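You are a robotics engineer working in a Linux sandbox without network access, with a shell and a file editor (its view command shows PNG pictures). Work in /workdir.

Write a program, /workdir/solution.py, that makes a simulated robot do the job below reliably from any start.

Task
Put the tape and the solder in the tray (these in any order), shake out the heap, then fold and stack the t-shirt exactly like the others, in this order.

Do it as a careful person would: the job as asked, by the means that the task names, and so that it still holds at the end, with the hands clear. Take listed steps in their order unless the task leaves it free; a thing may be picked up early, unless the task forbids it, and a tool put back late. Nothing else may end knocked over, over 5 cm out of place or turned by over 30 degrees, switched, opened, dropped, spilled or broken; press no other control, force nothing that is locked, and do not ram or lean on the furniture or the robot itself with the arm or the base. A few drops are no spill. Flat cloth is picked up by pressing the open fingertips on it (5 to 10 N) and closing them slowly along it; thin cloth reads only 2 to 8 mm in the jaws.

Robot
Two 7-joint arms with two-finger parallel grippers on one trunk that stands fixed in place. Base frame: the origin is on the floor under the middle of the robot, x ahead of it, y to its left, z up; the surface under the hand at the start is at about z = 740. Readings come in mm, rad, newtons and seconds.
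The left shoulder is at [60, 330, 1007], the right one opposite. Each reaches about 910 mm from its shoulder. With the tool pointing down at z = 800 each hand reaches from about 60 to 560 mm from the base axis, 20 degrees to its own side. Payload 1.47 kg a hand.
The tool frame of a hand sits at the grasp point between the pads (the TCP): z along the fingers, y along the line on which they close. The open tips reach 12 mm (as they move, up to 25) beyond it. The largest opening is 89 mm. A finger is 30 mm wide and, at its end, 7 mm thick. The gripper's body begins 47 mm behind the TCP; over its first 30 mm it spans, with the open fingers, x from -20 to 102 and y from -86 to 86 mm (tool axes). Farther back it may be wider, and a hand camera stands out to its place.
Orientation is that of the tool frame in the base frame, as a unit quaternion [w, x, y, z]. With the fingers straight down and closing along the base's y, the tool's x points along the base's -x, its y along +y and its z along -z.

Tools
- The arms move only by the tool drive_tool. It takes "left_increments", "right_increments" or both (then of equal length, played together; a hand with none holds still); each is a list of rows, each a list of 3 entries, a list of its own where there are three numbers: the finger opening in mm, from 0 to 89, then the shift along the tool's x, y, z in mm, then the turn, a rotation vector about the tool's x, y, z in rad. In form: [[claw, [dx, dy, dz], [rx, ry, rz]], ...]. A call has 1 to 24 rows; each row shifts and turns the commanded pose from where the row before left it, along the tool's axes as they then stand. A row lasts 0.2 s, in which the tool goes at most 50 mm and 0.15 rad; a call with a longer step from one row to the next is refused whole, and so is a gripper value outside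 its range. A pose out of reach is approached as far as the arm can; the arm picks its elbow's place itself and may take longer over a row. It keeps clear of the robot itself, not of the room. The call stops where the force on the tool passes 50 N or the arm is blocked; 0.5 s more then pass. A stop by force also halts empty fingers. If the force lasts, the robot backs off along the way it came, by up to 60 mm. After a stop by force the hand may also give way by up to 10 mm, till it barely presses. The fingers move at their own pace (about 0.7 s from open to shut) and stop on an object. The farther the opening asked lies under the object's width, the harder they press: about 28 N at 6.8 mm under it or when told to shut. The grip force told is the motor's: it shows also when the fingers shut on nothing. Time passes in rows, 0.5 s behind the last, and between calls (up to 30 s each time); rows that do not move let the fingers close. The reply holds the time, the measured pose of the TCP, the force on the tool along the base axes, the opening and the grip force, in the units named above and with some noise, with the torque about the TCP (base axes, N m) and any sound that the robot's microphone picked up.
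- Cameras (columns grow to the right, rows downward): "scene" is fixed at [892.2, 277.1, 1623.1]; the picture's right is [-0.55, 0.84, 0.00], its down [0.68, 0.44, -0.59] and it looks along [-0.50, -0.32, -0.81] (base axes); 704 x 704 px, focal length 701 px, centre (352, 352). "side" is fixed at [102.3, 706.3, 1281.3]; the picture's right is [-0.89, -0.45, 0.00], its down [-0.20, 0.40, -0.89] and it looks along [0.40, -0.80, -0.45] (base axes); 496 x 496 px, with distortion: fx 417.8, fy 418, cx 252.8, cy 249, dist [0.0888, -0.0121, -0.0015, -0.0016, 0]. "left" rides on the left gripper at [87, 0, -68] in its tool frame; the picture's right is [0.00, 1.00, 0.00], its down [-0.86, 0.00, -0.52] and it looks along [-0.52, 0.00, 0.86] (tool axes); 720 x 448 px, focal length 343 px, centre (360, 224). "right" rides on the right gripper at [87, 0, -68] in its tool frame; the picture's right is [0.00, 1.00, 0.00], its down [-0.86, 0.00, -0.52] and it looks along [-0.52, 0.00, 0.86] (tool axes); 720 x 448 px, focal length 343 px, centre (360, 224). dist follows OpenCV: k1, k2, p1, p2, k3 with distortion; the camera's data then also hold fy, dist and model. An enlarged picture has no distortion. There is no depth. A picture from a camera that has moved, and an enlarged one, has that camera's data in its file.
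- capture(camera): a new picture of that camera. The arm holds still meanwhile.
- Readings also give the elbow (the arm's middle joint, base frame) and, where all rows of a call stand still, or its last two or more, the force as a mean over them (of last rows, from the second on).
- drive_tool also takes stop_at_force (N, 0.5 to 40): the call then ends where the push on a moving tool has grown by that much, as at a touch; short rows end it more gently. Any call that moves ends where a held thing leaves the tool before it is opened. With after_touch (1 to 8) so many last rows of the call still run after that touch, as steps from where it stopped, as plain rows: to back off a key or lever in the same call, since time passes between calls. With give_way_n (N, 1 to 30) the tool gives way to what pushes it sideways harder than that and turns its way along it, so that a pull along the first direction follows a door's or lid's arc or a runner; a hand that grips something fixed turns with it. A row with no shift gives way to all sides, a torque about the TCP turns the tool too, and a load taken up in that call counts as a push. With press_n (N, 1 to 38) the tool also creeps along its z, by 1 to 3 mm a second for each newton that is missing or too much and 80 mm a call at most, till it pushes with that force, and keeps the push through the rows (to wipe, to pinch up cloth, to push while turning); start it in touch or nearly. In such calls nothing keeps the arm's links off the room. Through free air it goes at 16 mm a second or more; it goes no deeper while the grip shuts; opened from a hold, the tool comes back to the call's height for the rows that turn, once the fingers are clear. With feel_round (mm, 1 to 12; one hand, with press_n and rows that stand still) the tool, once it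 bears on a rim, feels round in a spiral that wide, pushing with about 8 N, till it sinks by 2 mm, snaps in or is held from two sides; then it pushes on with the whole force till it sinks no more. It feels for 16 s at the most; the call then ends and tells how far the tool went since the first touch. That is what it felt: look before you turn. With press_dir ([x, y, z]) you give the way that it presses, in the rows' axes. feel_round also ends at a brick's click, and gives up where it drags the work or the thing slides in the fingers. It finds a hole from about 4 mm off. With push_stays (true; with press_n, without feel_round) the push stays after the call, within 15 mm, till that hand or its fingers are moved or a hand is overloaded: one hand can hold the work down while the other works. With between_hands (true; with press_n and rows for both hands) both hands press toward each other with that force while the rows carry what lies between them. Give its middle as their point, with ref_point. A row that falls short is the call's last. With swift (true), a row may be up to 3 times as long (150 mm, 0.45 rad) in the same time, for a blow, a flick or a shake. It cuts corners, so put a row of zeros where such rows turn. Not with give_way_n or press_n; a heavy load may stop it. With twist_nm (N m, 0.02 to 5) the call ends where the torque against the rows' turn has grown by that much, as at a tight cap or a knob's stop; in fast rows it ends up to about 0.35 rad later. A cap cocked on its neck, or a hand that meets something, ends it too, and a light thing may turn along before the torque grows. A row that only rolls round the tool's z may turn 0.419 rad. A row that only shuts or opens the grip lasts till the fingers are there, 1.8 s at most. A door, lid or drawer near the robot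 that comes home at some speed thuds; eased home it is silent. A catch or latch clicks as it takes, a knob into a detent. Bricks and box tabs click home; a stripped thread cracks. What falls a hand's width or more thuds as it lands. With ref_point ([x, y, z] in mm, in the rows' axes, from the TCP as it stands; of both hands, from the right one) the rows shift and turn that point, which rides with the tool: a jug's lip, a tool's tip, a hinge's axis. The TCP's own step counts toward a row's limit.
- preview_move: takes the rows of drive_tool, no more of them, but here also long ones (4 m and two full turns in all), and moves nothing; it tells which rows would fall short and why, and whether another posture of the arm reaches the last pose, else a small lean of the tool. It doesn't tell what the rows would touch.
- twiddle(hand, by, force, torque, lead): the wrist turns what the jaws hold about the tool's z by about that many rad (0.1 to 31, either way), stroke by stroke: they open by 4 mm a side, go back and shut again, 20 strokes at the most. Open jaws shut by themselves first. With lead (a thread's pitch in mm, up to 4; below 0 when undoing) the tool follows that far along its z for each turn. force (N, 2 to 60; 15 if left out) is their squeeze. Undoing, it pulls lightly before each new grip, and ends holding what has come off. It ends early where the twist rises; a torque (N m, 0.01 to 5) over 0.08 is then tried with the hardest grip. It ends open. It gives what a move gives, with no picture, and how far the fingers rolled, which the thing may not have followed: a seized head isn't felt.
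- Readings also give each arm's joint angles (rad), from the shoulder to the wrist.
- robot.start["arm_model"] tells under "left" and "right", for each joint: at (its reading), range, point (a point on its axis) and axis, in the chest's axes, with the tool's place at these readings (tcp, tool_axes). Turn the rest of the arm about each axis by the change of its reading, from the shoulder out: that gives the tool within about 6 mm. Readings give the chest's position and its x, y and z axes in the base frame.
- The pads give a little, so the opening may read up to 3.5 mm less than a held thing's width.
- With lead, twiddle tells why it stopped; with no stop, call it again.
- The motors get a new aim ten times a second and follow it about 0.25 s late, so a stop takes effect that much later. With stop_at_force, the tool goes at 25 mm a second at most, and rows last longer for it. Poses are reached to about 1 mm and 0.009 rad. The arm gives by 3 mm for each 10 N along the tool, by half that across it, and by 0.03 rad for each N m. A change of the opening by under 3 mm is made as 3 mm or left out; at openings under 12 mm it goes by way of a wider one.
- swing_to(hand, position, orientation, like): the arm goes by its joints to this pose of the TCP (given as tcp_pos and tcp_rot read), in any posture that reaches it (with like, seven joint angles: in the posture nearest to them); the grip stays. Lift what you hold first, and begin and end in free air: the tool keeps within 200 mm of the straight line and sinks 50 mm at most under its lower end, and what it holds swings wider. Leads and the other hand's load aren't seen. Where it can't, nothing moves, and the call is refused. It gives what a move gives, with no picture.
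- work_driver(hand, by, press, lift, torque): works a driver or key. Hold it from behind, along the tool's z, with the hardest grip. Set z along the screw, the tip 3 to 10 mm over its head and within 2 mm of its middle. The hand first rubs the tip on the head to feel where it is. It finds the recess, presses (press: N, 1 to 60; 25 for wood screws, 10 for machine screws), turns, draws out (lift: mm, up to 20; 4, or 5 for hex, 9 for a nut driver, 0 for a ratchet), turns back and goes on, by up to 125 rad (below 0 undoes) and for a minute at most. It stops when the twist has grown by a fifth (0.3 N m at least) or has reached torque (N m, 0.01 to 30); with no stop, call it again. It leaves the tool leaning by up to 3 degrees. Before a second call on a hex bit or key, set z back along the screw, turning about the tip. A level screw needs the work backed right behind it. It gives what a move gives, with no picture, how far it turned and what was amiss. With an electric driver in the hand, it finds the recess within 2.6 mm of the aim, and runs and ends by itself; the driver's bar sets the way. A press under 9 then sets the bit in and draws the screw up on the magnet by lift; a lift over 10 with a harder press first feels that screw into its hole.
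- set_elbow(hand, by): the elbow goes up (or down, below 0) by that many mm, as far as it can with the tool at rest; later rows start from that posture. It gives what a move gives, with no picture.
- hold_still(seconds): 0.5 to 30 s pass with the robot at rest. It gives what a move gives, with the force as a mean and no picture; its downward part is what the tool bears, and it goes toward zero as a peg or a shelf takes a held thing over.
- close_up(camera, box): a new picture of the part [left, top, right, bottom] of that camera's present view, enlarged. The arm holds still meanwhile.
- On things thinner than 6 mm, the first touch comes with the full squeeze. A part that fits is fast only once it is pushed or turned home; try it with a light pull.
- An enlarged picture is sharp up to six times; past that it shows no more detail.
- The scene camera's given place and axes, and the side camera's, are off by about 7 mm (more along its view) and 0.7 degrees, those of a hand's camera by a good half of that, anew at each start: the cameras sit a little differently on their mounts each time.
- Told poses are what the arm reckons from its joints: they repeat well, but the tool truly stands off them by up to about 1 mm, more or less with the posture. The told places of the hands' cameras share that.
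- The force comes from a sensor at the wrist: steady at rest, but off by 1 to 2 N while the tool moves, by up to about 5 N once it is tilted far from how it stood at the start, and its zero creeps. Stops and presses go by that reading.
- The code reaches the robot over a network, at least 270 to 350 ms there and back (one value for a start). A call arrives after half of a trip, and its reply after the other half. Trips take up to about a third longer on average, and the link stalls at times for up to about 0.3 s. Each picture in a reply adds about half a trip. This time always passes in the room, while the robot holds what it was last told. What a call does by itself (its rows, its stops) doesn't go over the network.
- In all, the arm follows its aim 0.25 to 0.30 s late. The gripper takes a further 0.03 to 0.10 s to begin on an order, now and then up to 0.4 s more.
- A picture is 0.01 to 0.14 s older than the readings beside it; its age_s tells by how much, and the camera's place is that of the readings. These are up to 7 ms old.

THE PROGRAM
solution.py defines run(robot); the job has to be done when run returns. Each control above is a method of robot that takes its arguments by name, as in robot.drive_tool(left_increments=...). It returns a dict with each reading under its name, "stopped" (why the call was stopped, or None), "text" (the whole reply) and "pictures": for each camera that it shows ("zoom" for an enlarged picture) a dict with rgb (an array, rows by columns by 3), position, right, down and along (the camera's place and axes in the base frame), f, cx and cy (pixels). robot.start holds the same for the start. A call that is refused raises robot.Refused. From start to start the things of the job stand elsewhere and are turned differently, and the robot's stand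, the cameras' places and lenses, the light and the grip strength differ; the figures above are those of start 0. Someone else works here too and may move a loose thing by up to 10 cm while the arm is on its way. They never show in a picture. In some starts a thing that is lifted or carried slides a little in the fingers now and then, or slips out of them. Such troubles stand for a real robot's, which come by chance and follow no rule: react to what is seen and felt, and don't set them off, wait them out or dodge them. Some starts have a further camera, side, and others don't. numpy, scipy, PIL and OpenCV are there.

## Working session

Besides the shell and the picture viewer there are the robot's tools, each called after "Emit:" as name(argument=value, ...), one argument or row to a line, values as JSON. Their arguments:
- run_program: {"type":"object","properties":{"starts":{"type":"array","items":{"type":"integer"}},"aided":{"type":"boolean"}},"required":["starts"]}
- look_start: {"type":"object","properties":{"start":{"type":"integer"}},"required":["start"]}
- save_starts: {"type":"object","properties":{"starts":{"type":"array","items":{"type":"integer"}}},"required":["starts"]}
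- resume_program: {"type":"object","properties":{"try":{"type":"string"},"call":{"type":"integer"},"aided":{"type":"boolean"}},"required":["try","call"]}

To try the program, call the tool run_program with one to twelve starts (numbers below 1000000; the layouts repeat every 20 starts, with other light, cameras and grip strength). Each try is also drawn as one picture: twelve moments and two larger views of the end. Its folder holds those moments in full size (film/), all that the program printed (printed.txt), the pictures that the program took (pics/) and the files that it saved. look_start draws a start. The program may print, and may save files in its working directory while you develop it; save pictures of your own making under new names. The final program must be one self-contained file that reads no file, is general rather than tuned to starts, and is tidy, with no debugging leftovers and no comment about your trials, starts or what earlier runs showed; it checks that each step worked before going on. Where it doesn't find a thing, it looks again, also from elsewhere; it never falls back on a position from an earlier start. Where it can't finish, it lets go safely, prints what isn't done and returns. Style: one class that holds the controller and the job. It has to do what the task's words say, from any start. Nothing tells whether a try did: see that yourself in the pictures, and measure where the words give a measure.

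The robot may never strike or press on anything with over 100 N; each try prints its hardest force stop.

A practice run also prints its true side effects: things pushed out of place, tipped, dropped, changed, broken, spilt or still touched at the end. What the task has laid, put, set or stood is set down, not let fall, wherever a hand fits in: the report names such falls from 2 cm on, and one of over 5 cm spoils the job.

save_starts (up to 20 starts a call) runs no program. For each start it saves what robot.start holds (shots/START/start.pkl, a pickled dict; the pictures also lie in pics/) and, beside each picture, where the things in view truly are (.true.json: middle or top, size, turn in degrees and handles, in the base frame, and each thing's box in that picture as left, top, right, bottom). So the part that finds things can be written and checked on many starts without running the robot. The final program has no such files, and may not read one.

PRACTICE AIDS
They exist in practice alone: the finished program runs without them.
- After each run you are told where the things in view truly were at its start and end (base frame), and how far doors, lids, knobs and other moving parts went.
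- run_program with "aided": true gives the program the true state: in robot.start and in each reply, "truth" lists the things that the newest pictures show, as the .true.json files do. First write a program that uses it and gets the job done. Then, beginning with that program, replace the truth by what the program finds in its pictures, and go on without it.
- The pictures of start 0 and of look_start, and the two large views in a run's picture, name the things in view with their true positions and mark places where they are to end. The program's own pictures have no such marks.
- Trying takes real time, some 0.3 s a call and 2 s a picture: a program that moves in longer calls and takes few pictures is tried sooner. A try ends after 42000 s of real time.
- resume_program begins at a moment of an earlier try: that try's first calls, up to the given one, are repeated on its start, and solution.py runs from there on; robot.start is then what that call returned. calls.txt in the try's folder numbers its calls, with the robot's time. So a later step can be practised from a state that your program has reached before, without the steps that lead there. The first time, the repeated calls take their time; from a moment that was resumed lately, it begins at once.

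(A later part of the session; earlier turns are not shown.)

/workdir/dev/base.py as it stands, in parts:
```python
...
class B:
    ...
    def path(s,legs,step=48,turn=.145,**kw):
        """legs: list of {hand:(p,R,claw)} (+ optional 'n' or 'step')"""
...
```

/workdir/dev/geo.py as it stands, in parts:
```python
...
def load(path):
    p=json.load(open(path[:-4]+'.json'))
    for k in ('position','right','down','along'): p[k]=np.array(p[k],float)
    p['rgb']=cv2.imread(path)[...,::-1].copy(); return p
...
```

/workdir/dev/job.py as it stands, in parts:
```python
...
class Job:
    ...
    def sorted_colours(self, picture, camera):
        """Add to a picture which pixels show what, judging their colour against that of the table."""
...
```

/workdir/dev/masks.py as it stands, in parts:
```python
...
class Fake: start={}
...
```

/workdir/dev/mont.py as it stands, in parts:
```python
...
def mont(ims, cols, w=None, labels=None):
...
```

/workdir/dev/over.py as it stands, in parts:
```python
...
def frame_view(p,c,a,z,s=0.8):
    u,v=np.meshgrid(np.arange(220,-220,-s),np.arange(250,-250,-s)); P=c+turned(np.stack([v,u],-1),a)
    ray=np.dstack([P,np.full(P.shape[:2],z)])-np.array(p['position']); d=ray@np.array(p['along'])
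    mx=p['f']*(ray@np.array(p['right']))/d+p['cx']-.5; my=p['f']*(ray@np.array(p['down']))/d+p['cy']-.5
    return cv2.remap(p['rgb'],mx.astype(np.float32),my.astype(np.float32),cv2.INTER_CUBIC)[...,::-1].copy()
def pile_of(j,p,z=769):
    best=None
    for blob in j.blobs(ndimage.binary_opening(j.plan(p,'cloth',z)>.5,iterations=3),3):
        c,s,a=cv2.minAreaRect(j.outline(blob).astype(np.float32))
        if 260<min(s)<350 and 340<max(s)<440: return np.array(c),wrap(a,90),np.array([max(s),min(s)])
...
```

```bash
cd /workdir; cat dev/brief.sh; for d in runs/037_start*; do echo == $d; grep -E '^##|edge|^start|^end' $d/log.txt | cut -c1-140; done
```

```text
cd /workdir; for d in runs/$1_*; do echo "== $d"; grep -h "^start\|^end\|mask\|fit\|##\|flat\|taut \|edge\|pile \[\|change_hands/let\|lay_out/let\|drape/let" $d/log.txt | sed -e 's/^[0-9]* \([a-z_]*\)\/let_go.* c\([0-9]*\)\..*/>\1@\2/' -e 's/\(taut [0-9]*\)\..*/\1/' -e 's/ letters \([0-9]*\)\.0/ L\1/' -e 's/ area / /' | cut -c1-${2:-90} | tr '\n' ';' | sed 's/   */ /g; s/, /,/g'; echo; done
== runs/037_start1
start 13:50:45
## tape: stopped in row 6 (right hand): the held thing left the tool; the commanded pose is now the measured one
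## tray: the fingers met something
## tray: the fingers met something
   edge 1 [120, 132, 135]
   edge -1 [121, 136, 140]
## stacked ['it is too long or too wide', 'it juts out over the pile']
## shirt: it is too long or too wide, it juts out over the pile
   edge 1 [132, 140, 147]
   edge -1 [120, 153, 164]
## stacked ['it is too long or too wide']
## shirt: it is too long or too wide
## capped
end 16:06:59
== runs/037_start10
start 13:50:18
   edge 1 [109, 122, 127]
   edge -1 [133, 147, 157]
## shirt: the left hand fell short
## shirt: the right hand holds no cloth
   edge 1 [107, 126, 129]
   edge -1 [134, 143, 148]
## stacked ['it is too long or too wide', 'something sticks out', 'its collar is out of place']
## shirt: it is too long or too wide, something sticks out, its collar is out of place
## capped
end 16:10:02
== runs/037_start11
start 13:50:46
   edge 1 [116, 133, 139]
   edge -1 [109, 145, 176]
## shirt: a side did not fold straight
   edge 1 [124, 128, 132]
   edge -1 [122, 132, 135]
## stacked []
end 15:32:43
== runs/037_start13
start 13:50:43
   edge 1 [114, 122, 127]
   edge -1 [126, 141, 149]
## shirt: the left hand fell short
## setting down: the left hand fell short
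## setting down: the left hand fell short
## shirt: the right hand holds no cloth
## Not done: the pile was not found
## Not done: the pile was not found
end 14:46:59
== runs/037_start15
start 13:50:19
   edge 1 [114, 124, 150]
   edge -1 [118, 132, 137]
## stacked []
end 14:49:16
== runs/037_start17
start 13:50:47
## tape: the grip is empty
   edge 1 [117, 123, 126]
   edge -1 [110, 134, 139]
## stacked []
end 14:58:00
== runs/037_start18
start 13:50:18
## shaking out: stopped in row 7 (left hand): the force on the tool passed its limit at 58 N (the readings are from after the stop); the com
   edge 1 [107, 118, 124]
   edge -1 [133, 142, 148]
## stacked []
end 14:57:27
== runs/037_start19
start 13:50:47
   edge 1 [109, 121, 127]
   edge -1 [128, 141, 149]
## stacked ['its collar is out of place']
## shirt: its collar is out of place
   edge 1 [125, 134, 145]
   edge -1 [129, 143, 151]
## stacked ['it is too long or too wide']
## shirt: it is too long or too wide
## capped
end 16:19:03
== runs/037_start4
start 13:50:19
## solder: stopped in row 12 (right hand): the held thing left the tool; the commanded pose is now the measured one
   edge 1 [106, 123, 136]
   edge -1 [126, 135, 144]
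## shirt: the left hand fell short
## shirt: the right hand holds no cloth
   edge 1 [100, 116, 121]
   edge -1 [131, 143, 147]
## stacked []
end 16:08:32
== runs/037_start5
start 13:50:46
   edge 1 [130, 135, 139]
   edge -1 [118, 133, 140]
## stacked []
end 14:44:22
== runs/037_start6
start 13:50:19
## shaking out: the right hand fell short
   edge 1 [117, 135, 146]
   edge -1 [117, 135, 146]
## stacked []
end 14:58:12
== runs/037_start9
start 13:50:18
   edge 1 [127, 134, 136]
   edge -1 [131, 145, 151]
## stacked ['it is too long or too wide', 'it juts out over the pile']
## shirt: it is too long or too wide, it juts out over the pile
   edge 1 [126, 131, 135]
   edge -1 [130, 137, 142]
## stacked []
end 15:47:38
```

```bash
cd /workdir; cat dev/neat.py; cat dev/overall.py; timeout 550 python3 dev/neat.py 037
```

```text
"""neat.py batch...: geometry of every fold (flat, sides, hem) and the outcome on the pile"""
import sys,re; sys.path.insert(0,'/workdir/dev')
from dataset import *
from over import pile_of
def fine(p,layer,c,a,z):
    u,v=np.meshgrid(np.arange(-220,220.),np.arange(-250,250.)); P=c+turned(np.stack([v,u],-1),a)
    ray=np.dstack([P,np.full(P.shape[:2],z)])-np.array(p['position']); d=ray@np.array(p['along'])
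    mx=p['f']*(ray@np.array(p['right']))/d+p['cx']-.5; my=p['f']*(ray@np.array(p['down']))/d+p['cy']-.5
    return cv2.remap(p[layer].astype(np.float32),mx.astype(np.float32),my.astype(np.float32),cv2.INTER_LINEAR)>.5
def print_of(j,p,c,a,z):
    m=ndimage.binary_fill_holes(fine(p,'cloth',c,a,z)); m=j.blobs(m,1)[0]
    W=np.argwhere(fine(p,'letters',c,a,z)&ndimage.binary_erosion(m,iterations=25))-[250,220]
    if len(W)<300: return m,np.zeros(2),0
    best=max(np.arange(-12,12,.2),key=lambda t:(np.bincount(np.round(turned(W,-t)[:,0]+300).astype(int))**2.).sum())
    return m,(W.max(0)+W.min(0))/2,best
def analyse(d):
    L=open(d+'/log.txt').read(); fs=sorted(glob.glob(d+'/pics/*_left.png')); out=[]
    j=Job(Fake()); n=[float(x) for x in re.findall(r"-?\d+\.?\d*",[l for l in L.split("\n") if l.startswith("   pile [")][0])[:5]]; j.pile=(np.array(n[:2]),n[2],np.array(n[3:5]))
    S=[]
    for f in fs:
        k=int(os.path.basename(f)[:3]); g=f'{d}/pics/{k+1:03d}_right.png'
        if k and os.path.exists(g):
            a,b=load(f),load(g)
            if a['position'][2]>1200 and b['position'][2]>1200 and abs(b['position'][1]+210)<30:
                try: S.append((k,j.shirt_mask([j.sorted_colours(a,'left'),j.sorted_colours(b,'right')])[0]))
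                except Trouble: pass
    near=[(int(os.path.basename(f)[:3]),f) for f in sorted(glob.glob(d+'/pics/*_right.png')) if abs((q:=load(f))['position'][2]-1313)<8 and -470<q['position'][1]<-280]
    for i,(k,m) in enumerate(S[:-3]):
        sh=j.flat_shape(m); ar=[x[1].sum()*4 for x in S[i:i+4]]
        if sh is None or not(150000<ar[2]<195000 and ar[3]<118000): continue
        r={'run':d[5:],'head':sh[2]}
        def line(m,lo,hi,w):
            a,u=j.on_shirt(j.outline(m),sh); s=(abs(a)<w)&(u>lo)&(u<hi); p=np.polyfit(a[s],u[s],1); return np.degrees(p[0]),p[1]
        def edges(m,ups):
            a,u=j.on_shirt(PLAN[m],sh); return np.array([[a[abs(u-x)<8].max(),a[abs(u-x)<8].min()] if (abs(u-x)<8).any() else [0,0] for x in ups])
        r['hem']=line(m,-100,100,200)[0]; r['fold'],r['at']=line(S[i+3][1],200,420,110)
        r['strip']=edges(S[i+2][1],(40,170,300,430,560)); r['pack']=edges(S[i+3][1],(375,460,560))
        pr=[f for n,f in near if n>S[i+3][0] and (i+5>=len(S) or n<S[i+5][0])][:2]
        if len(pr)==2:
            p0,p1=(j.sorted_colours(load(f),'right') for f in pr); got=pile_of(j,p0)
            if got is not None:
                c,a,sz=got; _,w0,t0=print_of(j,p0,c,a,779); m1,w1,t1=print_of(j,p1,c,a,795)
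                Q=np.argwhere(m1)-[250,220]; rows=[Q[Q[:,0]==x][:,1] for x in range(-165,130,5)]; rows=[q for q in rows if len(q)]
                le,ri=np.array([q.max() for q in rows]),np.array([-q.min() for q in rows])
                r.update(tilt=t1-t0,prt=w1-w0,far=Q[:,0].max(),near=-Q[:,0].min(),left=(np.median(le),Q[:,1].max()),right=(np.median(ri),-Q[:,1].min()),rect=sorted(cv2.minAreaRect(Q.astype(np.float32))[1]),pics=pr)
        out.append(r)
    return out
def I(v): return str(np.round(np.asarray(v,float)).astype(int).tolist()).replace(' ','')
if __name__=='__main__':
    F='dev/neat.pkl'; D=pickle.load(open(F,'rb')) if os.path.exists(F) else {}
    for d in sorted(sum((glob.glob('runs/'+b+'*') for b in sys.argv[1:]),[])):
        if d not in D:
            try: D[d]=analyse(d)
            except Exception as e: print(d,'failed',repr(e)); continue
        for r in D[d]:
            print(r['run'],'head %.1f hem %.1f fold %.1f@%.0f'%(r['head'],r['hem'],r['fold'],r['at']),'mid',I(r['strip'].mean(1)),'w',I(r['strip']@[1,-1]),'pack',I(r['pack'].mean(1)),I(r['pack']@[1,-1]),end=' ')
            print('=> tilt %.1f'%r['tilt'],'print',I(r['prt']),'far',r['far'],'near',r['near'],'L',I(r['left']),'R',I(r['right']),'rect',I(r['rect'])) if 'tilt' in r else print()
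    pickle.dump(D,open(F,'wb'))
"""overall.py batch: overlays of every stacked shirt of a batch on its pile's nominal box, with the state before stacking"""
import sys; sys.path.insert(0,'/workdir/dev')
from over import *
import re,os
def pairs(d):
    fs=sorted(glob.glob(d+'/pics/*_right.png')); j=Job(Fake()); near=[]
    for f in fs:
        p=load(f)
        if abs(p['position'][2]-1313)<8 and -470<p['position'][1]<-280: near.append(f)
    return near[:2] if len(near)>=2 else None
ims=[];labs=[]
for d in sorted(sum((glob.glob('runs/'+b+'*') for b in sys.argv[2:]),[])):
    pr=pairs(d)
    if not pr: continue
    j=Job(Fake()); p0,p1=(j.sorted_colours(load(f),'right') for f in pr); got=pile_of(j,p0)
    if got is None: continue
    c,a,sz=got; im=frame_view(p1,c,a,790); im=np.clip((im/255.)**1.15*330,0,255).astype(np.uint8)
    for m,col in ((0,(255,255,0)),(25,(0,255,255)),(-25,(255,128,0))):
        h=np.array([186,143])+m; cv2.rectangle(im,(int((220-h[1])/.8),int((250-h[0])/.8)),(int((220+h[1])/.8),int((250+h[0])/.8)),col,1)
    ims.append(im[20:-20,30:-30]); labs.append(d[5:])
cv2.imwrite(sys.argv[1],mont(ims,4,400,labs))
037_start1 head 92.5 hem -2.5 fold -0.7@348 mid [-1,-1,-2,-3,1] w [238,258,271,273,267] pack [-3,-4,-1] [282,281,271] => tilt -0.2 print [-9,43] far 164 near 186 L [201,207] R [115,122] rect [330,349]
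037_start1 head 91.3 hem -0.9 fold -5.3@351 mid [13,7,-3,-11,-16] w [256,278,296,298,294] pack [-11,-12,-13] [304,312,308] => tilt -2.8 print [19,-5] far 181 near 183 L [152,156] R [154,159] rect [312,365]
037_start10 head 91.0 hem 0.2 fold 7.0@357 mid [-23,-16,-11,-11,-12] w [270,280,276,264,242] pack [-2,-12,-25] [276,288,276] => tilt -1.0 print [0,0] far 171 near 171 L [132,135] R [132,134] rect [269,342]
037_start10 head 90.3 hem -0.0 fold 5.3@349 mid [-18,-13,-11,-7,-2] w [242,264,274,272,262] pack [-11,-7,-6] [282,276,278] => tilt 4.8 print [12,23] far 180 near 181 L [148,154] R [147,163] rect [315,360]
037_start11 head 91.2 hem 0.4 fold 2.2@360 mid [1,0,-1,-1,-3] w [240,256,268,256,258] pack [-2,-4,-4] [276,280,268] => tilt 1.6 print [2,1] far 168 near 177 L [137,142] R [137,143] rect [281,346]
037_start13 head 91.3 hem 0.5 fold 0.3@359 mid [-7,-8,-11,-11,-5] w [232,256,272,270,252] pack [-11,-11,-5] [288,272,252] => tilt 0.0 print [0,0] far 168 near 169 L [133,219] R [130,133] rect [337,352]
037_start15 head 91.4 hem -0.2 fold -2.4@358 mid [-3,-4,-4,3,8] w [228,246,260,272,288] pack [-10,1,5] [272,278,290] => tilt -3.0 print [4,4] far 170 near 182 L [139,144] R [137,140] rect [284,351]
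037_start17 head 91.2 hem 0.5 fold 5.9@353 mid [6,-1,-7,-8,-7] w [214,252,262,260,252] pack [-2,-4,-9] [270,266,256] => tilt 4.8 print [23,9] far 187 near 168 L [135,138] R [143,158] rect [296,355]
037_start18 head 92.3 hem -1.2 fold -0.2@361 mid [-11,-12,-13,-12,-9] w [238,259,271,262,257] pack [-17,-15,-11] [282,272,264] => tilt 0.8 print [8,14] far 170 near 190 L [142,145] R [141,150] rect [293,360]
037_start19 head 93.5 hem -1.9 fold 1.5@354 mid [-14,-10,-11,-10,-8] w [230,262,275,265,241] pack [-16,-16,-9] [289,280,255] => tilt 4.2 print [17,22] far 181 near 178 L [136,142] R [142,151] rect [291,358]
037_start19 head 93.4 hem -1.0 fold 1.6@352 mid [-1,-6,-8,-3,8] w [247,270,287,285,281] pack [-4,-2,5] [291,289,283] => tilt 4.4 print [6,18] far 170 near 180 L [151,161] R [144,151] rect [312,349]
037_start4 head 91.5 hem 0.8 fold 3.6@356 mid [-10,-8,-10,-4,3] w [230,254,268,262,258] pack [-6,-2,-9] [280,284,278] => tilt 0.6 print [0,2] far 172 near 173 L [135,138] R [131,136] rect [273,345]
037_start4 head 91.4 hem 1.4 fold 0.6@355 mid [-14,-12,-13,-13,-14] w [228,254,266,260,260] pack [-16,-19,-13] [272,274,268] => tilt 4.2 print [14,17] far 177 near 187 L [143,150] R [144,151] rect [302,360]
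037_start5 head 90.4 hem -0.4 fold 0.9@350 mid [7,2,-1,2,5] w [242,266,278,270,258] pack [0,3,4] [290,276,260] => tilt -1.0 print [10,2] far 180 near 178 L [142,145] R [148,159] rect [306,356]
037_start6 head 92.0 hem -0.7 fold -0.4@347 mid [13,7,-4,-7,-3] w [246,272,282,265,238] pack [0,2,3] [295,280,254] => tilt 1.6 print [16,-2] far 181 near 183 L [137,143] R [147,152] rect [291,367]
037_start9 head 90.6 hem 1.1 fold -0.0@362 mid [0,-4,-4,-8,-8] w [252,276,282,286,280] pack [-8,-9,-12] [300,296,284] => tilt -1.0 print [-10,0] far 172 near 189 L [139,150] R [159,170] rect [311,366]
037_start9 head 89.7 hem 1.1 fold 6.7@355 mid [-5,-3,-3,-4,0] w [250,264,276,272,268] pack [1,-3,1] [286,278,274] => tilt 5.0 print [8,14] far 186 near 182 L [141,149] R [142,147] rect [294,367]
```

```bash
cd /workdir; cat > dev/overall2.py <<'E'
"""overall2.py out batch...: overlays of every stacking of a batch (from neat.pkl)"""
import sys,pickle; sys.path.insert(0,'/workdir/dev')
from over import *
D=pickle.load(open('dev/neat.pkl','rb')); ims=[];labs=[]
for d in sorted(D):
    if not any(d.startswith('runs/'+b) for b in sys.argv[2:]): continue
    for i,r in enumerate(D[d]):
        if 'pics' not in r or not r['prt'].any() or abs(r['prt']).max()<2.5 and r['near']<175: continue
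        j=Job(Fake()); p0,p1=(j.sorted_colours(load(f),'right') for f in r['pics']); c,a,sz=pile_of(j,p0)
        im=frame_view(p1,c,a,790); im=np.clip((im/255.)**1.15*330,0,255).astype(np.uint8)
        for m,col in ((0,(255,255,0)),(25,(0,255,255))):
            h=np.array([186,143])+m; cv2.rectangle(im,(int((220-h[1])/.8),int((250-h[0])/.8)),(int((220+h[1])/.8),int((250+h[0])/.8)),col,1)
        ims.append(im[20:-20,30:-30]); labs.append(d[5:]+'.%d'%i)
cv2.imwrite(sys.argv[1],mont(ims,5,380,labs))
E
python3 dev/overall2.py /tmp/o.png 037
```

```text
(no output)
```

View /tmp/o.png

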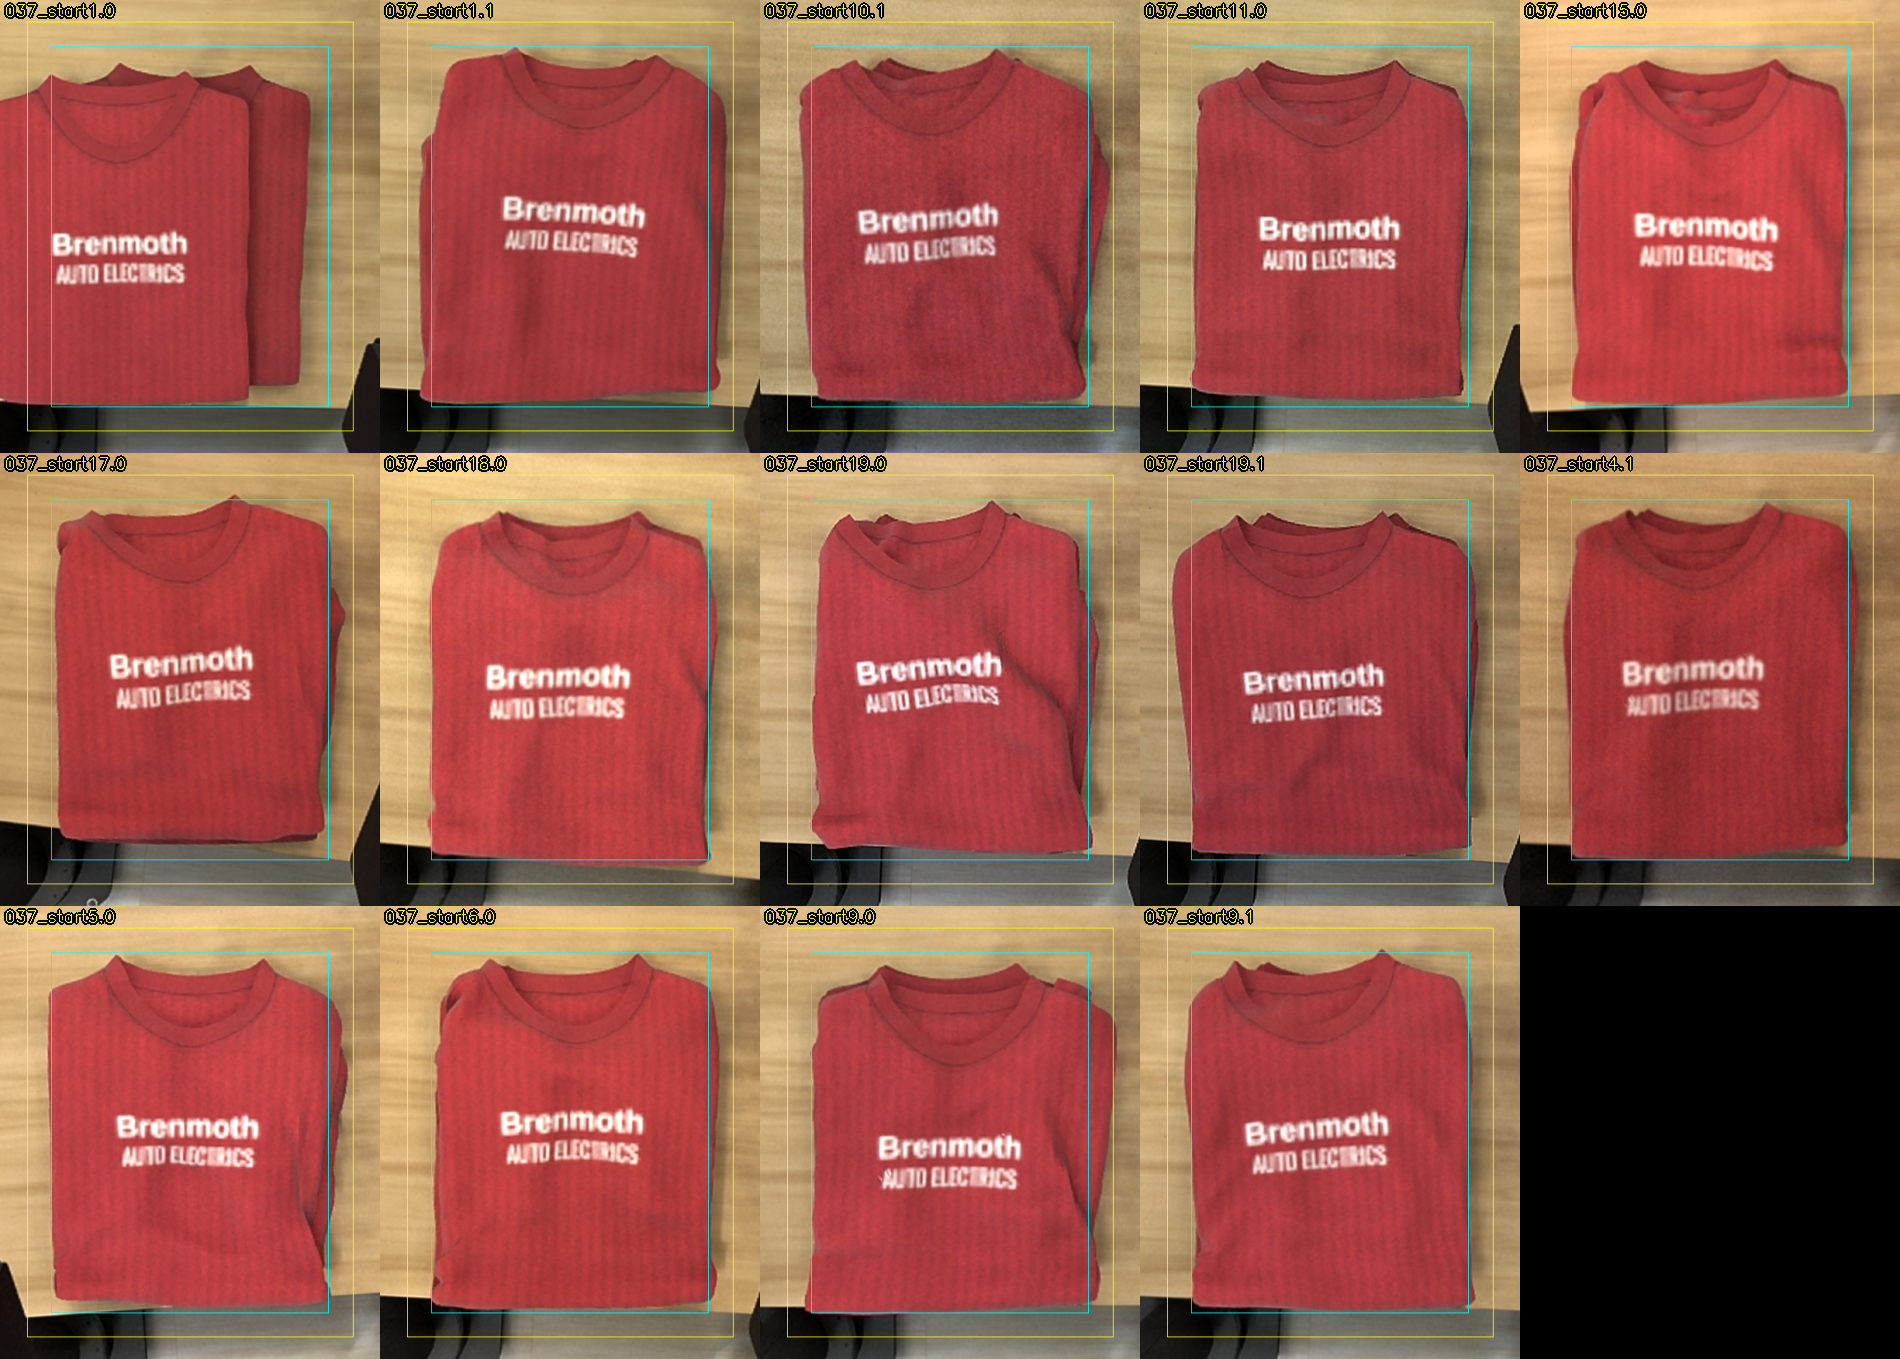

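```bash
cd /workdir; for s in 10 13 4; do echo == $s; grep -n -B14 -A3 -m1 '## shirt: the left hand fell' runs/037_start$s/log.txt | cut -c1-260; done
```

```text
== 10
177-141 do_shirt/fetch_pile 2 r2662(+3) c329.4  r[480,-374,845] w88.9 F[0,0,0] q[1.6,-0.5,-1.6,2.3,-0.7,0.9,0.4] 
178-142 find_pile/find_pile 5 r2664(+2) c331.3  r[434,-393,1210] w88.9 F[1,0,0] q[0.9,-0.9,-0.5,2.1,-0.7,1.3,0.4] 
179-143 capture {'camera': 'right'} +1
180-   pile [483, -398] -1.4 [358, 282] [([487, -393, 769], None)]
181-144 survey/survey 3 r2667(+2) c334.1  l[440,150,1290] w0.0 F[0,0,0] q[0.0,-0.6,0.3,1.9,0.1,1.2,0.2] | r[441,-212,1289] w0.0 F[0,0,1] q[1.0,-0.6,-0.3,1.9,-0.6,1.3,0.7] 
182-145 survey/survey 0 r2668(+1) c335.5  l[440,150,1290] w0.0 F[0,0,0] q[0.0,-0.6,0.3,1.9,0.1,1.2,0.2] | r[441,-212,1289] w0.0 F[1,0,1] q[1.0,-0.6,-0.3,1.9,-0.6,1.3,0.7] 
183-146 capture {'camera': 'left'} +1
184-147 capture {'camera': 'right'} +1
185-   mask 9 area 79396 letters 0.0
186-   pinch {'left': ([513, 92], 278, [-83, 0]), 'right': ([545, -140], 278, [-84, 0])} (60,)
187-148 pinch/pinch 5 r2671(+2) c339.4  l[514,94,877] w60.1 F[0,0,0] q[0.2,0.2,0.2,2.0,-0.1,0.9,-0.9] | r[546,-137,877] w60.1 F[0,0,0] q[0.7,0.3,-0.4,2.0,0.1,0.9,1.7] 
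188-149 pinch/pinch 7 r2727(+55) c342.5  l[487,87,774] w8.1 F[2,-1,8] q[0.3,0.4,0.2,2.2,-0.2,0.6,-0.8] | r[518,-143,773] w8.3 F[2,0,7] q[0.7,0.4,-0.3,2.1,0.2,0.6,1.7] 
189-150 do_shirt/stack 24 r2877(+150) c349.0  l[677,-287,1159] w6.8 F[0,-1,-1] q[0.9,1.1,-0.3,0.8,-0.1,-0.4,-0.4] | r[672,-520,1165] w8.1 F[0,1,0] q[0.2,0.4,-0.7,1.2,0.3,1.3,1.2] 
190-151 do_shirt/stack 24 r2983(+105) c353.6  l[646,-283,1113] w6.8 F[0,0,-1] q[0.9,1.4,-2.2,0.5,-0.6,-0.7,2.0] | r[638,-519,1111] w8.1 F[1,0,0] q[0.1,0.5,-0.7,1.1,0.3,1.5,1.1] ['left hand out of reach, approached as far as the arm can: row 8 (row 8: the arm i
191:## shirt: the left hand fell short
192-152 do_shirt/set_down 16 r3132(+150) c359.2  l[682,129,794] w6.5 F[-2,-8,2] q[0.3,0.8,-0.0,1.3,0.0,1.0,-0.0] | r[675,-88,791] w8.3 F[3,8,1] q[0.5,0.9,-0.2,1.3,0.2,1.0,-0.1] 
193-153 set_down/let_go 4 r3184(+52) c361.7  l[687,138,891] w39.5 F[0,0,0] q[0.3,0.7,-0.0,1.2,0.0,1.2,-0.0] | r[676,-97,889] w39.5 F[0,0,0] q[0.5,0.8,-0.2,1.2,0.2,1.2,-0.1] 
194-154 do_shirt/clear_pile 6 r3186(+2) c364.6  l[419,419,1150] w39.5 F[0,0,0] q[0.1,-0.8,-0.3,2.3,-0.1,1.1,-0.1] 
== 13
175-139 do_shirt/fetch_pile 2 r2833(+3) c323.9  r[475,-374,844] w88.4 F[0,0,0] q[1.5,-0.4,-1.6,2.4,-0.5,0.8,0.3] 
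176-140 find_pile/find_pile 5 r2835(+2) c326.1  r[435,-391,1210] w88.4 F[0,0,0] q[0.8,-0.9,-0.5,2.1,-0.6,1.3,0.4] 
177-141 capture {'camera': 'right'} +1
178-   pile [480, -387] -3.7 [354, 279] [([485, -383, 769], None)]
179-142 survey/survey 3 r2837(+2) c329.0  l[440,150,1292] w0.0 F[0,0,0] q[0.1,-0.6,0.3,1.9,0.0,1.2,0.2] | r[441,-210,1290] w0.0 F[0,0,0] q[0.9,-0.6,-0.3,1.9,-0.6,1.3,0.7] 
180-143 survey/survey 0 r2839(+1) c330.3  l[440,150,1291] w0.0 F[0,0,0] q[0.1,-0.6,0.3,1.9,0.0,1.2,0.2] | r[441,-211,1289] w0.0 F[0,0,0] q[0.9,-0.6,-0.3,1.9,-0.6,1.3,0.7] 
181-144 capture {'camera': 'left'} +1
182-145 capture {'camera': 'right'} +1
183-   mask 9 area 74988 letters 56.0
184-   pinch {'left': ([519, 78], 271, [-89, 0]), 'right': ([523, -162], 271, [-90, 0])} (60,)
185-146 pinch/pinch 5 r2843(+2) c334.4  l[520,78,876] w60.1 F[0,0,-1] q[0.4,0.3,0.2,2.0,-0.1,0.9,-1.0] | r[521,-161,876] w60.1 F[0,0,0] q[0.7,0.2,-0.3,2.1,0.1,0.9,1.9] 
186-147 pinch/pinch 7 r2907(+64) c337.8  l[490,76,773] w8.8 F[-1,0,8] q[0.4,0.4,0.2,2.1,-0.1,0.6,-0.9] | r[496,-162,773] w9.9 F[0,1,8] q[0.7,0.3,-0.3,2.3,0.2,0.6,1.8] 
187-148 do_shirt/stack 24 r3055(+148) c343.5  l[681,-279,1165] w8.1 F[0,-2,0] q[0.8,1.1,-0.2,0.8,-0.1,-0.4,-0.6] | r[665,-516,1167] w8.8 F[0,2,0] q[0.2,0.4,-0.7,1.1,0.3,1.3,1.2] 
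188-149 do_shirt/stack 24 r3163(+108) c348.2  l[648,-276,1110] w8.1 F[0,-1,-1] q[0.9,1.3,-2.2,0.4,-0.7,-0.7,1.9] | r[630,-518,1110] w8.3 F[0,2,0] q[0.1,0.4,-0.6,1.2,0.3,1.5,1.2] ['left hand out of reach, approached as far as the arm can: row 8 (row 8: the arm 
189:## shirt: the left hand fell short
190-150 do_shirt/set_down 16 r3234(+71) c351.5  l[464,76,1143] w8.3 F[-3,-9,-1] q[0.7,0.6,-0.3,0.8,-3.0,-1.7,3.0] | r[446,-149,1148] w9.1 F[3,9,-1] q[0.7,-0.2,-0.2,1.7,-0.0,1.6,0.2] ['left hand out of reach, approached as far as the arm can: row 7 (row 7: join
191-## setting down: the left hand fell short
192-151 set_down/let_go 4 r3273(+39) c353.9  l[466,82,1149] w39.5 F[0,0,0] q[0.7,0.5,-0.3,0.8,-3.0,-1.6,3.0] | r[449,-154,1201] w39.3 F[0,0,0] q[0.7,-0.1,-0.2,1.5,-0.0,1.8,0.2] ['left hand out of reach, approached as far as the arm can: row 3 (row 3: joint 5, 
== 4
220-174 do_shirt/fetch_pile 2 r3564(+2) c398.7  r[477,-353,844] w88.8 F[0,0,0] q[0.8,0.0,-0.9,2.4,0.0,0.7,-0.1] 
221-175 find_pile/find_pile 5 r3566(+2) c401.2  r[437,-373,1210] w88.8 F[0,0,0] q[0.6,-0.8,-0.4,2.1,-0.4,1.2,0.3] 
222-176 capture {'camera': 'right'} +1
223-   pile [483, -376] -2.9 [362, 287] [([482, -375, 769], None)]
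224-177 survey/survey 3 r3568(+1) c403.2  l[440,150,1290] w0.0 F[-1,-3,-1] q[0.5,-0.5,0.0,1.9,-0.2,1.2,0.4] | r[440,-210,1290] w0.0 F[0,-1,0] q[0.6,-0.6,-0.1,1.9,-0.4,1.3,0.6] 
225-178 survey/survey 0 r3569(+1) c404.6  l[440,150,1290] w0.0 F[-1,-2,-1] q[0.5,-0.5,0.0,1.9,-0.2,1.2,0.4] | r[440,-211,1290] w0.0 F[0,0,0] q[0.7,-0.6,-0.1,1.9,-0.4,1.3,0.6] 
226-179 capture {'camera': 'left'} +1
227-180 capture {'camera': 'right'} +1
228-   mask 11 area 79348 letters 0.0
229-   pinch {'left': ([525, 96], 274, [-87, 0]), 'right': ([543, -136], 274, [-83, 0])} (60,)
230-181 pinch/pinch 5 r3573(+2) c408.6  l[526,97,876] w59.9 F[0,0,0] q[0.7,0.3,-0.3,2.0,0.1,0.9,-1.1] | r[543,-136,878] w59.9 F[0,0,0] q[0.4,0.3,-0.1,2.0,0.0,0.9,1.8] 
231-182 pinch/pinch 7 r3609(+36) c411.4  l[499,93,774] w8.9 F[2,0,7] q[0.8,0.4,-0.3,2.1,0.2,0.6,-1.1] | r[516,-138,773] w8.1 F[1,0,7] q[0.5,0.4,-0.1,2.2,0.0,0.6,1.8] 
232-183 do_shirt/stack 24 r3722(+113) c417.0  l[678,-270,1162] w8.1 F[-4,-8,-2] q[0.7,1.0,0.3,0.9,0.1,-0.5,-1.2] | r[669,-503,1164] w7.6 F[0,2,0] q[-0.0,0.3,-0.3,1.2,0.1,1.3,1.2] 
233-184 do_shirt/stack 24 r3819(+98) c422.3  l[648,-267,1112] w7.6 F[-4,-8,-3] q[0.5,1.2,1.3,0.7,1.1,-0.6,-3.1] | r[635,-504,1108] w7.3 F[0,2,0] q[-0.1,0.4,-0.3,1.2,0.1,1.5,1.2] ['left hand out of reach, approached as far as the arm can: row 8 (row 8: joint 7 
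234:## shirt: the left hand fell short
235-185 do_shirt/set_down 16 r3934(+114) c428.0  l[684,124,791] w8.4 F[-4,-12,1] q[0.8,1.0,-0.8,1.3,0.8,1.1,-0.4] | r[672,-87,790] w8.4 F[4,10,2] q[0.4,0.8,-0.0,1.3,0.0,1.0,-0.0] 
236-186 set_down/let_go 4 r3973(+40) c430.4  l[689,136,888] w39.7 F[0,0,0] q[0.8,0.9,-0.9,1.2,0.7,1.3,-0.3] | r[672,-98,887] w39.7 F[0,0,0] q[0.4,0.7,-0.0,1.2,0.0,1.2,-0.0] 
237-187 do_shirt/clear_pile 6 r3976(+3) c432.6  l[420,420,1148] w39.7 F[0,-2,-1] q[2.2,0.8,-2.8,2.3,0.6,1.2,-0.7] 
```

```bash
cd /workdir; grep -n -E 'pile|## ' runs/037_start1/log.txt | cut -c1-220 | head -60
```

```text
15:## tape: stopped in row 6 (right hand): the held thing left the tool; the commanded pose is now the measured one
50:47 find_pile/find_pile 10 r69(+2) c77.5  r[487,-670,1209] w88.7 F[0,0,0] q[0.9,-0.5,-1.3,1.6,-0.2,1.2,-0.5] 
52:   pile [541, -685] 2.1 [354, 281] [([544, -685, 769], None)]
72:## tray: the fingers met something
80:## tray: the fingers met something
198:160 find_pile/find_pile 6 r2477(+2) c343.3  r[495,-685,1211] w88.7 F[0,0,0] q[0.3,0.1,-1.2,1.5,0.5,1.3,-0.9] 
200:   pile [541, -685] 2.4 [357, 282] [([544, -685, 769], None)]
201:162 do_shirt/fetch_pile 9 r2479(+2) c346.6  r[541,-686,810] w82.2 F[0,0,1] q[0.0,0.8,-0.9,1.6,0.7,1.0,-1.1] 
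202:163 do_shirt/fetch_pile 4 r2482(+2) c348.5 stopped in row 4 (right hand): the force on the tool changed by as much as was a r[540,-685,793] w82.2 F[0,0,0] q[0.0,0.8,-0.8,1.6,0.7,1.0,-1.1] 
203:164 do_shirt/fetch_pile 15 r2489(+8) c352.4  r[481,-364,789] w84.0 F[2,-5,10] q[1.0,0.3,-1.0,2.4,0.5,0.6,-0.5] 
204:165 do_shirt/fetch_pile 2 r2491(+2) c353.7  r[477,-361,845] w88.7 F[0,0,0] q[1.3,0.1,-1.3,2.4,0.1,0.7,-0.2] 
205:166 find_pile/find_pile 5 r2494(+2) c356.2  r[437,-383,1211] w88.7 F[0,0,0] q[0.8,-0.9,-0.5,2.1,-0.6,1.3,0.3] 
207:   pile [488, -411] 1.7 [363, 343] [([486, -382, 769], None)]
208:168 do_shirt/fetch_pile 9 r2497(+3) c360.2  r[487,-412,810] w82.2 F[0,0,0] q[1.8,-0.4,-2.0,2.3,-0.6,0.7,0.2] 
209:169 do_shirt/fetch_pile 4 r2499(+2) c362.2 stopped in row 4 (right hand): the force on the tool changed by as much as was a r[488,-412,794] w82.2 F[0,0,1] q[1.8,-0.4,-2.0,2.3,-0.6,0.7,0.2] 
210:170 do_shirt/fetch_pile 4 r2502(+3) c363.9  r[478,-365,790] w84.0 F[1,-5,8] q[1.9,-0.4,-2.0,2.4,-0.6,0.7,0.4] 
211:171 do_shirt/fetch_pile 2 r2505(+2) c365.3  r[476,-362,847] w88.7 F[0,0,0] q[1.6,-0.3,-1.6,2.4,-0.4,0.8,0.2] 
212:172 find_pile/find_pile 5 r2506(+2) c367.3  r[435,-382,1210] w88.7 F[0,0,0] q[0.8,-0.9,-0.5,2.1,-0.6,1.3,0.4] 
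214:   pile [478, -371] 3.5 [365, 346] [([475, -337, 769], None)]
229:## stacked ['it is too long or too wide', 'it juts out over the pile']
230:## shirt: it is too long or too wide, it juts out over the pile
233:187 do_shirt/clear_pile 4 r2883(+2) c401.2  l[420,418,1150] w39.1 F[0,0,-1] q[0.3,-0.8,-0.4,2.3,-0.3,1.1,0.1] 
236:189 do_shirt/clear_pile 11 r3024(+66) c409.1  r[370,-381,1329] w3.7 F[0,0,-1] q[0.6,-0.2,-0.5,1.1,-0.2,2.2,0.1] 
237:190 clear_pile/set_down 1 r3051(+27) c410.9  l[419,420,1180] w39.1 F[0,0,-1] q[0.4,-0.8,-0.4,2.2,-0.3,1.2,0.1] 
238:191 clear_pile/set_down 1 r3067(+15) c412.0  l[420,420,1149] w39.1 F[0,0,-1] q[0.4,-0.8,-0.4,2.3,-0.3,1.1,0.1] 
239:192 clear_pile/set_down 18 r3141(+74) c416.5  r[683,22,789] w3.7 F[0,0,2] q[0.6,1.0,-0.2,1.1,0.2,0.9,-0.1] 
241:194 find_pile/find_pile 7 r3180(+7) c421.4  r[433,-370,1209] w88.7 F[0,0,0] q[0.5,-0.8,-0.4,2.2,-0.4,1.2,0.2] 
244:   pile [477, -371] 3.3 [355, 336] [([475, -337, 769], None)]
245:196 do_shirt/return_pile 16 r3184(+3) c426.8  r[445,-172,777] w76.0 F[0,0,0] q[1.1,0.3,-0.6,2.4,-0.0,0.6,-1.1] 
246:197 do_shirt/return_pile 4 r3185(+1) c428.8 stopped in row 4 (right hand): the force on the tool changed by as much as was a r[445,-172,759] w76.0 F[0,0,2] q[1.0,0.3,-0.6,2.4,0.0,0.6,-1.2] 
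247:198 do_shirt/return_pile 19 r3191(+6) c433.5  r[498,-416,899] w76.0 F[0,0,0] q[0.7,-0.0,-0.8,2.3,-0.2,0.9,-1.6] 
248:199 find_pile/find_pile 5 r3192(+1) c435.6  r[482,-617,1212] w88.7 F[0,0,0] q[0.3,-0.3,-0.9,1.7,0.1,1.1,-0.6] 
250:   pile [525, -608] 3.5 [346, 274] [([529, -608, 769], None)]
251:201 do_shirt/return_pile 16 r3195(+3) c440.2  r[494,-410,774] w76.0 F[0,0,0] q[0.6,0.3,-0.7,2.4,0.1,0.5,-1.8] 
252:202 do_shirt/return_pile 4 r3197(+1) c442.0 stopped in row 4 (right hand): the force on the tool changed by as much as was a r[494,-409,759] w76.0 F[0,0,1] q[0.6,0.4,-0.6,2.4,0.1,0.4,-1.8] 
253:203 do_shirt/return_pile 11 r3200(+3) c445.1  r[511,-479,899] w76.0 F[0,0,0] q[0.5,0.1,-0.8,2.2,-0.1,0.8,-1.8] 
254:204 find_pile/find_pile 5 r3201(+1) c447.1  r[498,-680,1211] w88.7 F[0,0,0] q[0.2,0.0,-1.0,1.5,0.5,1.3,-0.9] 
256:   pile [540, -672] 3.6 [348, 273] [([543, -671, 769], None)]
391:299 find_pile/find_pile 6 r5694(+3) c708.8  r[497,-672,1212] w88.7 F[0,0,0] q[1.1,-0.7,-1.2,1.5,-0.6,1.3,-0.3] 
393:   pile [539, -672] 3.4 [357, 281] [([543, -671, 769], None)]
394:301 do_shirt/fetch_pile 9 r5698(+3) c712.8  r[537,-676,810] w82.2 F[0,0,0] q[1.7,-1.0,-2.0,1.6,-0.9,1.2,-0.1] 
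395:302 do_shirt/fetch_pile 4 r5701(+3) c714.7 stopped in row 4 (right hand): the force on the tool changed by as much as was a r[538,-673,794] w82.2 F[0,0,0] q[1.7,-1.0,-2.0,1.7,-1.0,1.1,-0.1] 
396:303 do_shirt/fetch_pile 13 r5709(+8) c718.4  r[479,-400,790] w84.0 F[1,-5,12] q[1.7,-0.7,-1.8,2.3,-1.0,0.9,0.5] 
397:304 do_shirt/fetch_pile 2 r5712(+3) c720.5  r[478,-397,843] w88.7 F[0,0,0] q[1.5,-0.7,-1.6,2.3,-0.8,1.0,0.4] 
398:305 find_pile/find_pile 5 r5713(+2) c722.3  r[432,-416,1210] w88.7 F[0,0,0] q[0.9,-1.0,-0.6,2.1,-0.7,1.4,0.4] 
400:   pile [480, -404] 3.5 [357, 281] [([483, -403, 769], None)]
416:## stacked ['it is too long or too wide']
417:## shirt: it is too long or too wide
420:321 do_shirt/clear_pile 4 r6536(+1) c759.3  l[420,418,1149] w40.0 F[0,0,0] q[0.4,-0.9,-0.5,2.3,-0.4,1.1,0.1] 
423:323 do_shirt/clear_pile 11 r6621(+37) c767.4  r[374,-411,1328] w4.3 F[0,0,-1] q[0.1,-0.2,-0.3,1.1,-0.1,2.1,0.1] 
424:324 clear_pile/set_down 1 r6636(+15) c769.3  l[420,420,1180] w40.0 F[0,0,0] q[0.4,-0.8,-0.4,2.2,-0.4,1.2,0.1] 
425:325 clear_pile/set_down 1 r6645(+9) c770.4  l[420,420,1149] w40.0 F[0,0,0] q[0.4,-0.9,-0.5,2.3,-0.4,1.1,0.1] 
426:326 clear_pile/set_down 19 r6698(+52) c775.1  r[681,22,790] w4.3 F[0,0,3] q[0.5,1.0,0.1,1.2,-0.1,0.9,0.0] 
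428:328 find_pile/find_pile 7 r6733(+11) c780.0  r[434,-404,1210] w88.7 F[0,0,0] q[0.1,-0.7,-0.2,2.2,-0.1,1.1,-0.1] 
431:   pile [480, -402] 2.7 [347, 273] [([483, -403, 769], None)]
432:330 do_shirt/return_pile 16 r6736(+2) c784.8  r[445,-203,776] w76.0 F[0,0,1] q[0.6,0.2,-0.2,2.4,-0.2,0.6,-1.0] 
433:331 do_shirt/return_pile 4 r6737(+1) c786.8 stopped in row 4 (right hand): the force on the tool changed by as much as was a r[446,-202,759] w76.0 F[-1,0,2] q[0.6,0.2,-0.2,2.4,-0.2,0.5,-1.0] 
434:332 do_shirt/return_pile 17 r6741(+5) c791.1  r[493,-416,900] w76.0 F[0,0,0] q[0.2,-0.0,-0.3,2.3,-0.2,0.9,-1.6] 
435:333 find_pile/find_pile 5 r6742(+1) c793.0  r[484,-618,1210] w88.7 F[0,0,0] q[-0.1,-0.2,-0.6,1.7,0.2,1.2,-0.7] 
437:   pile [522, -609] 3.4 [346, 273] [([524, -608, 769], None)]
```

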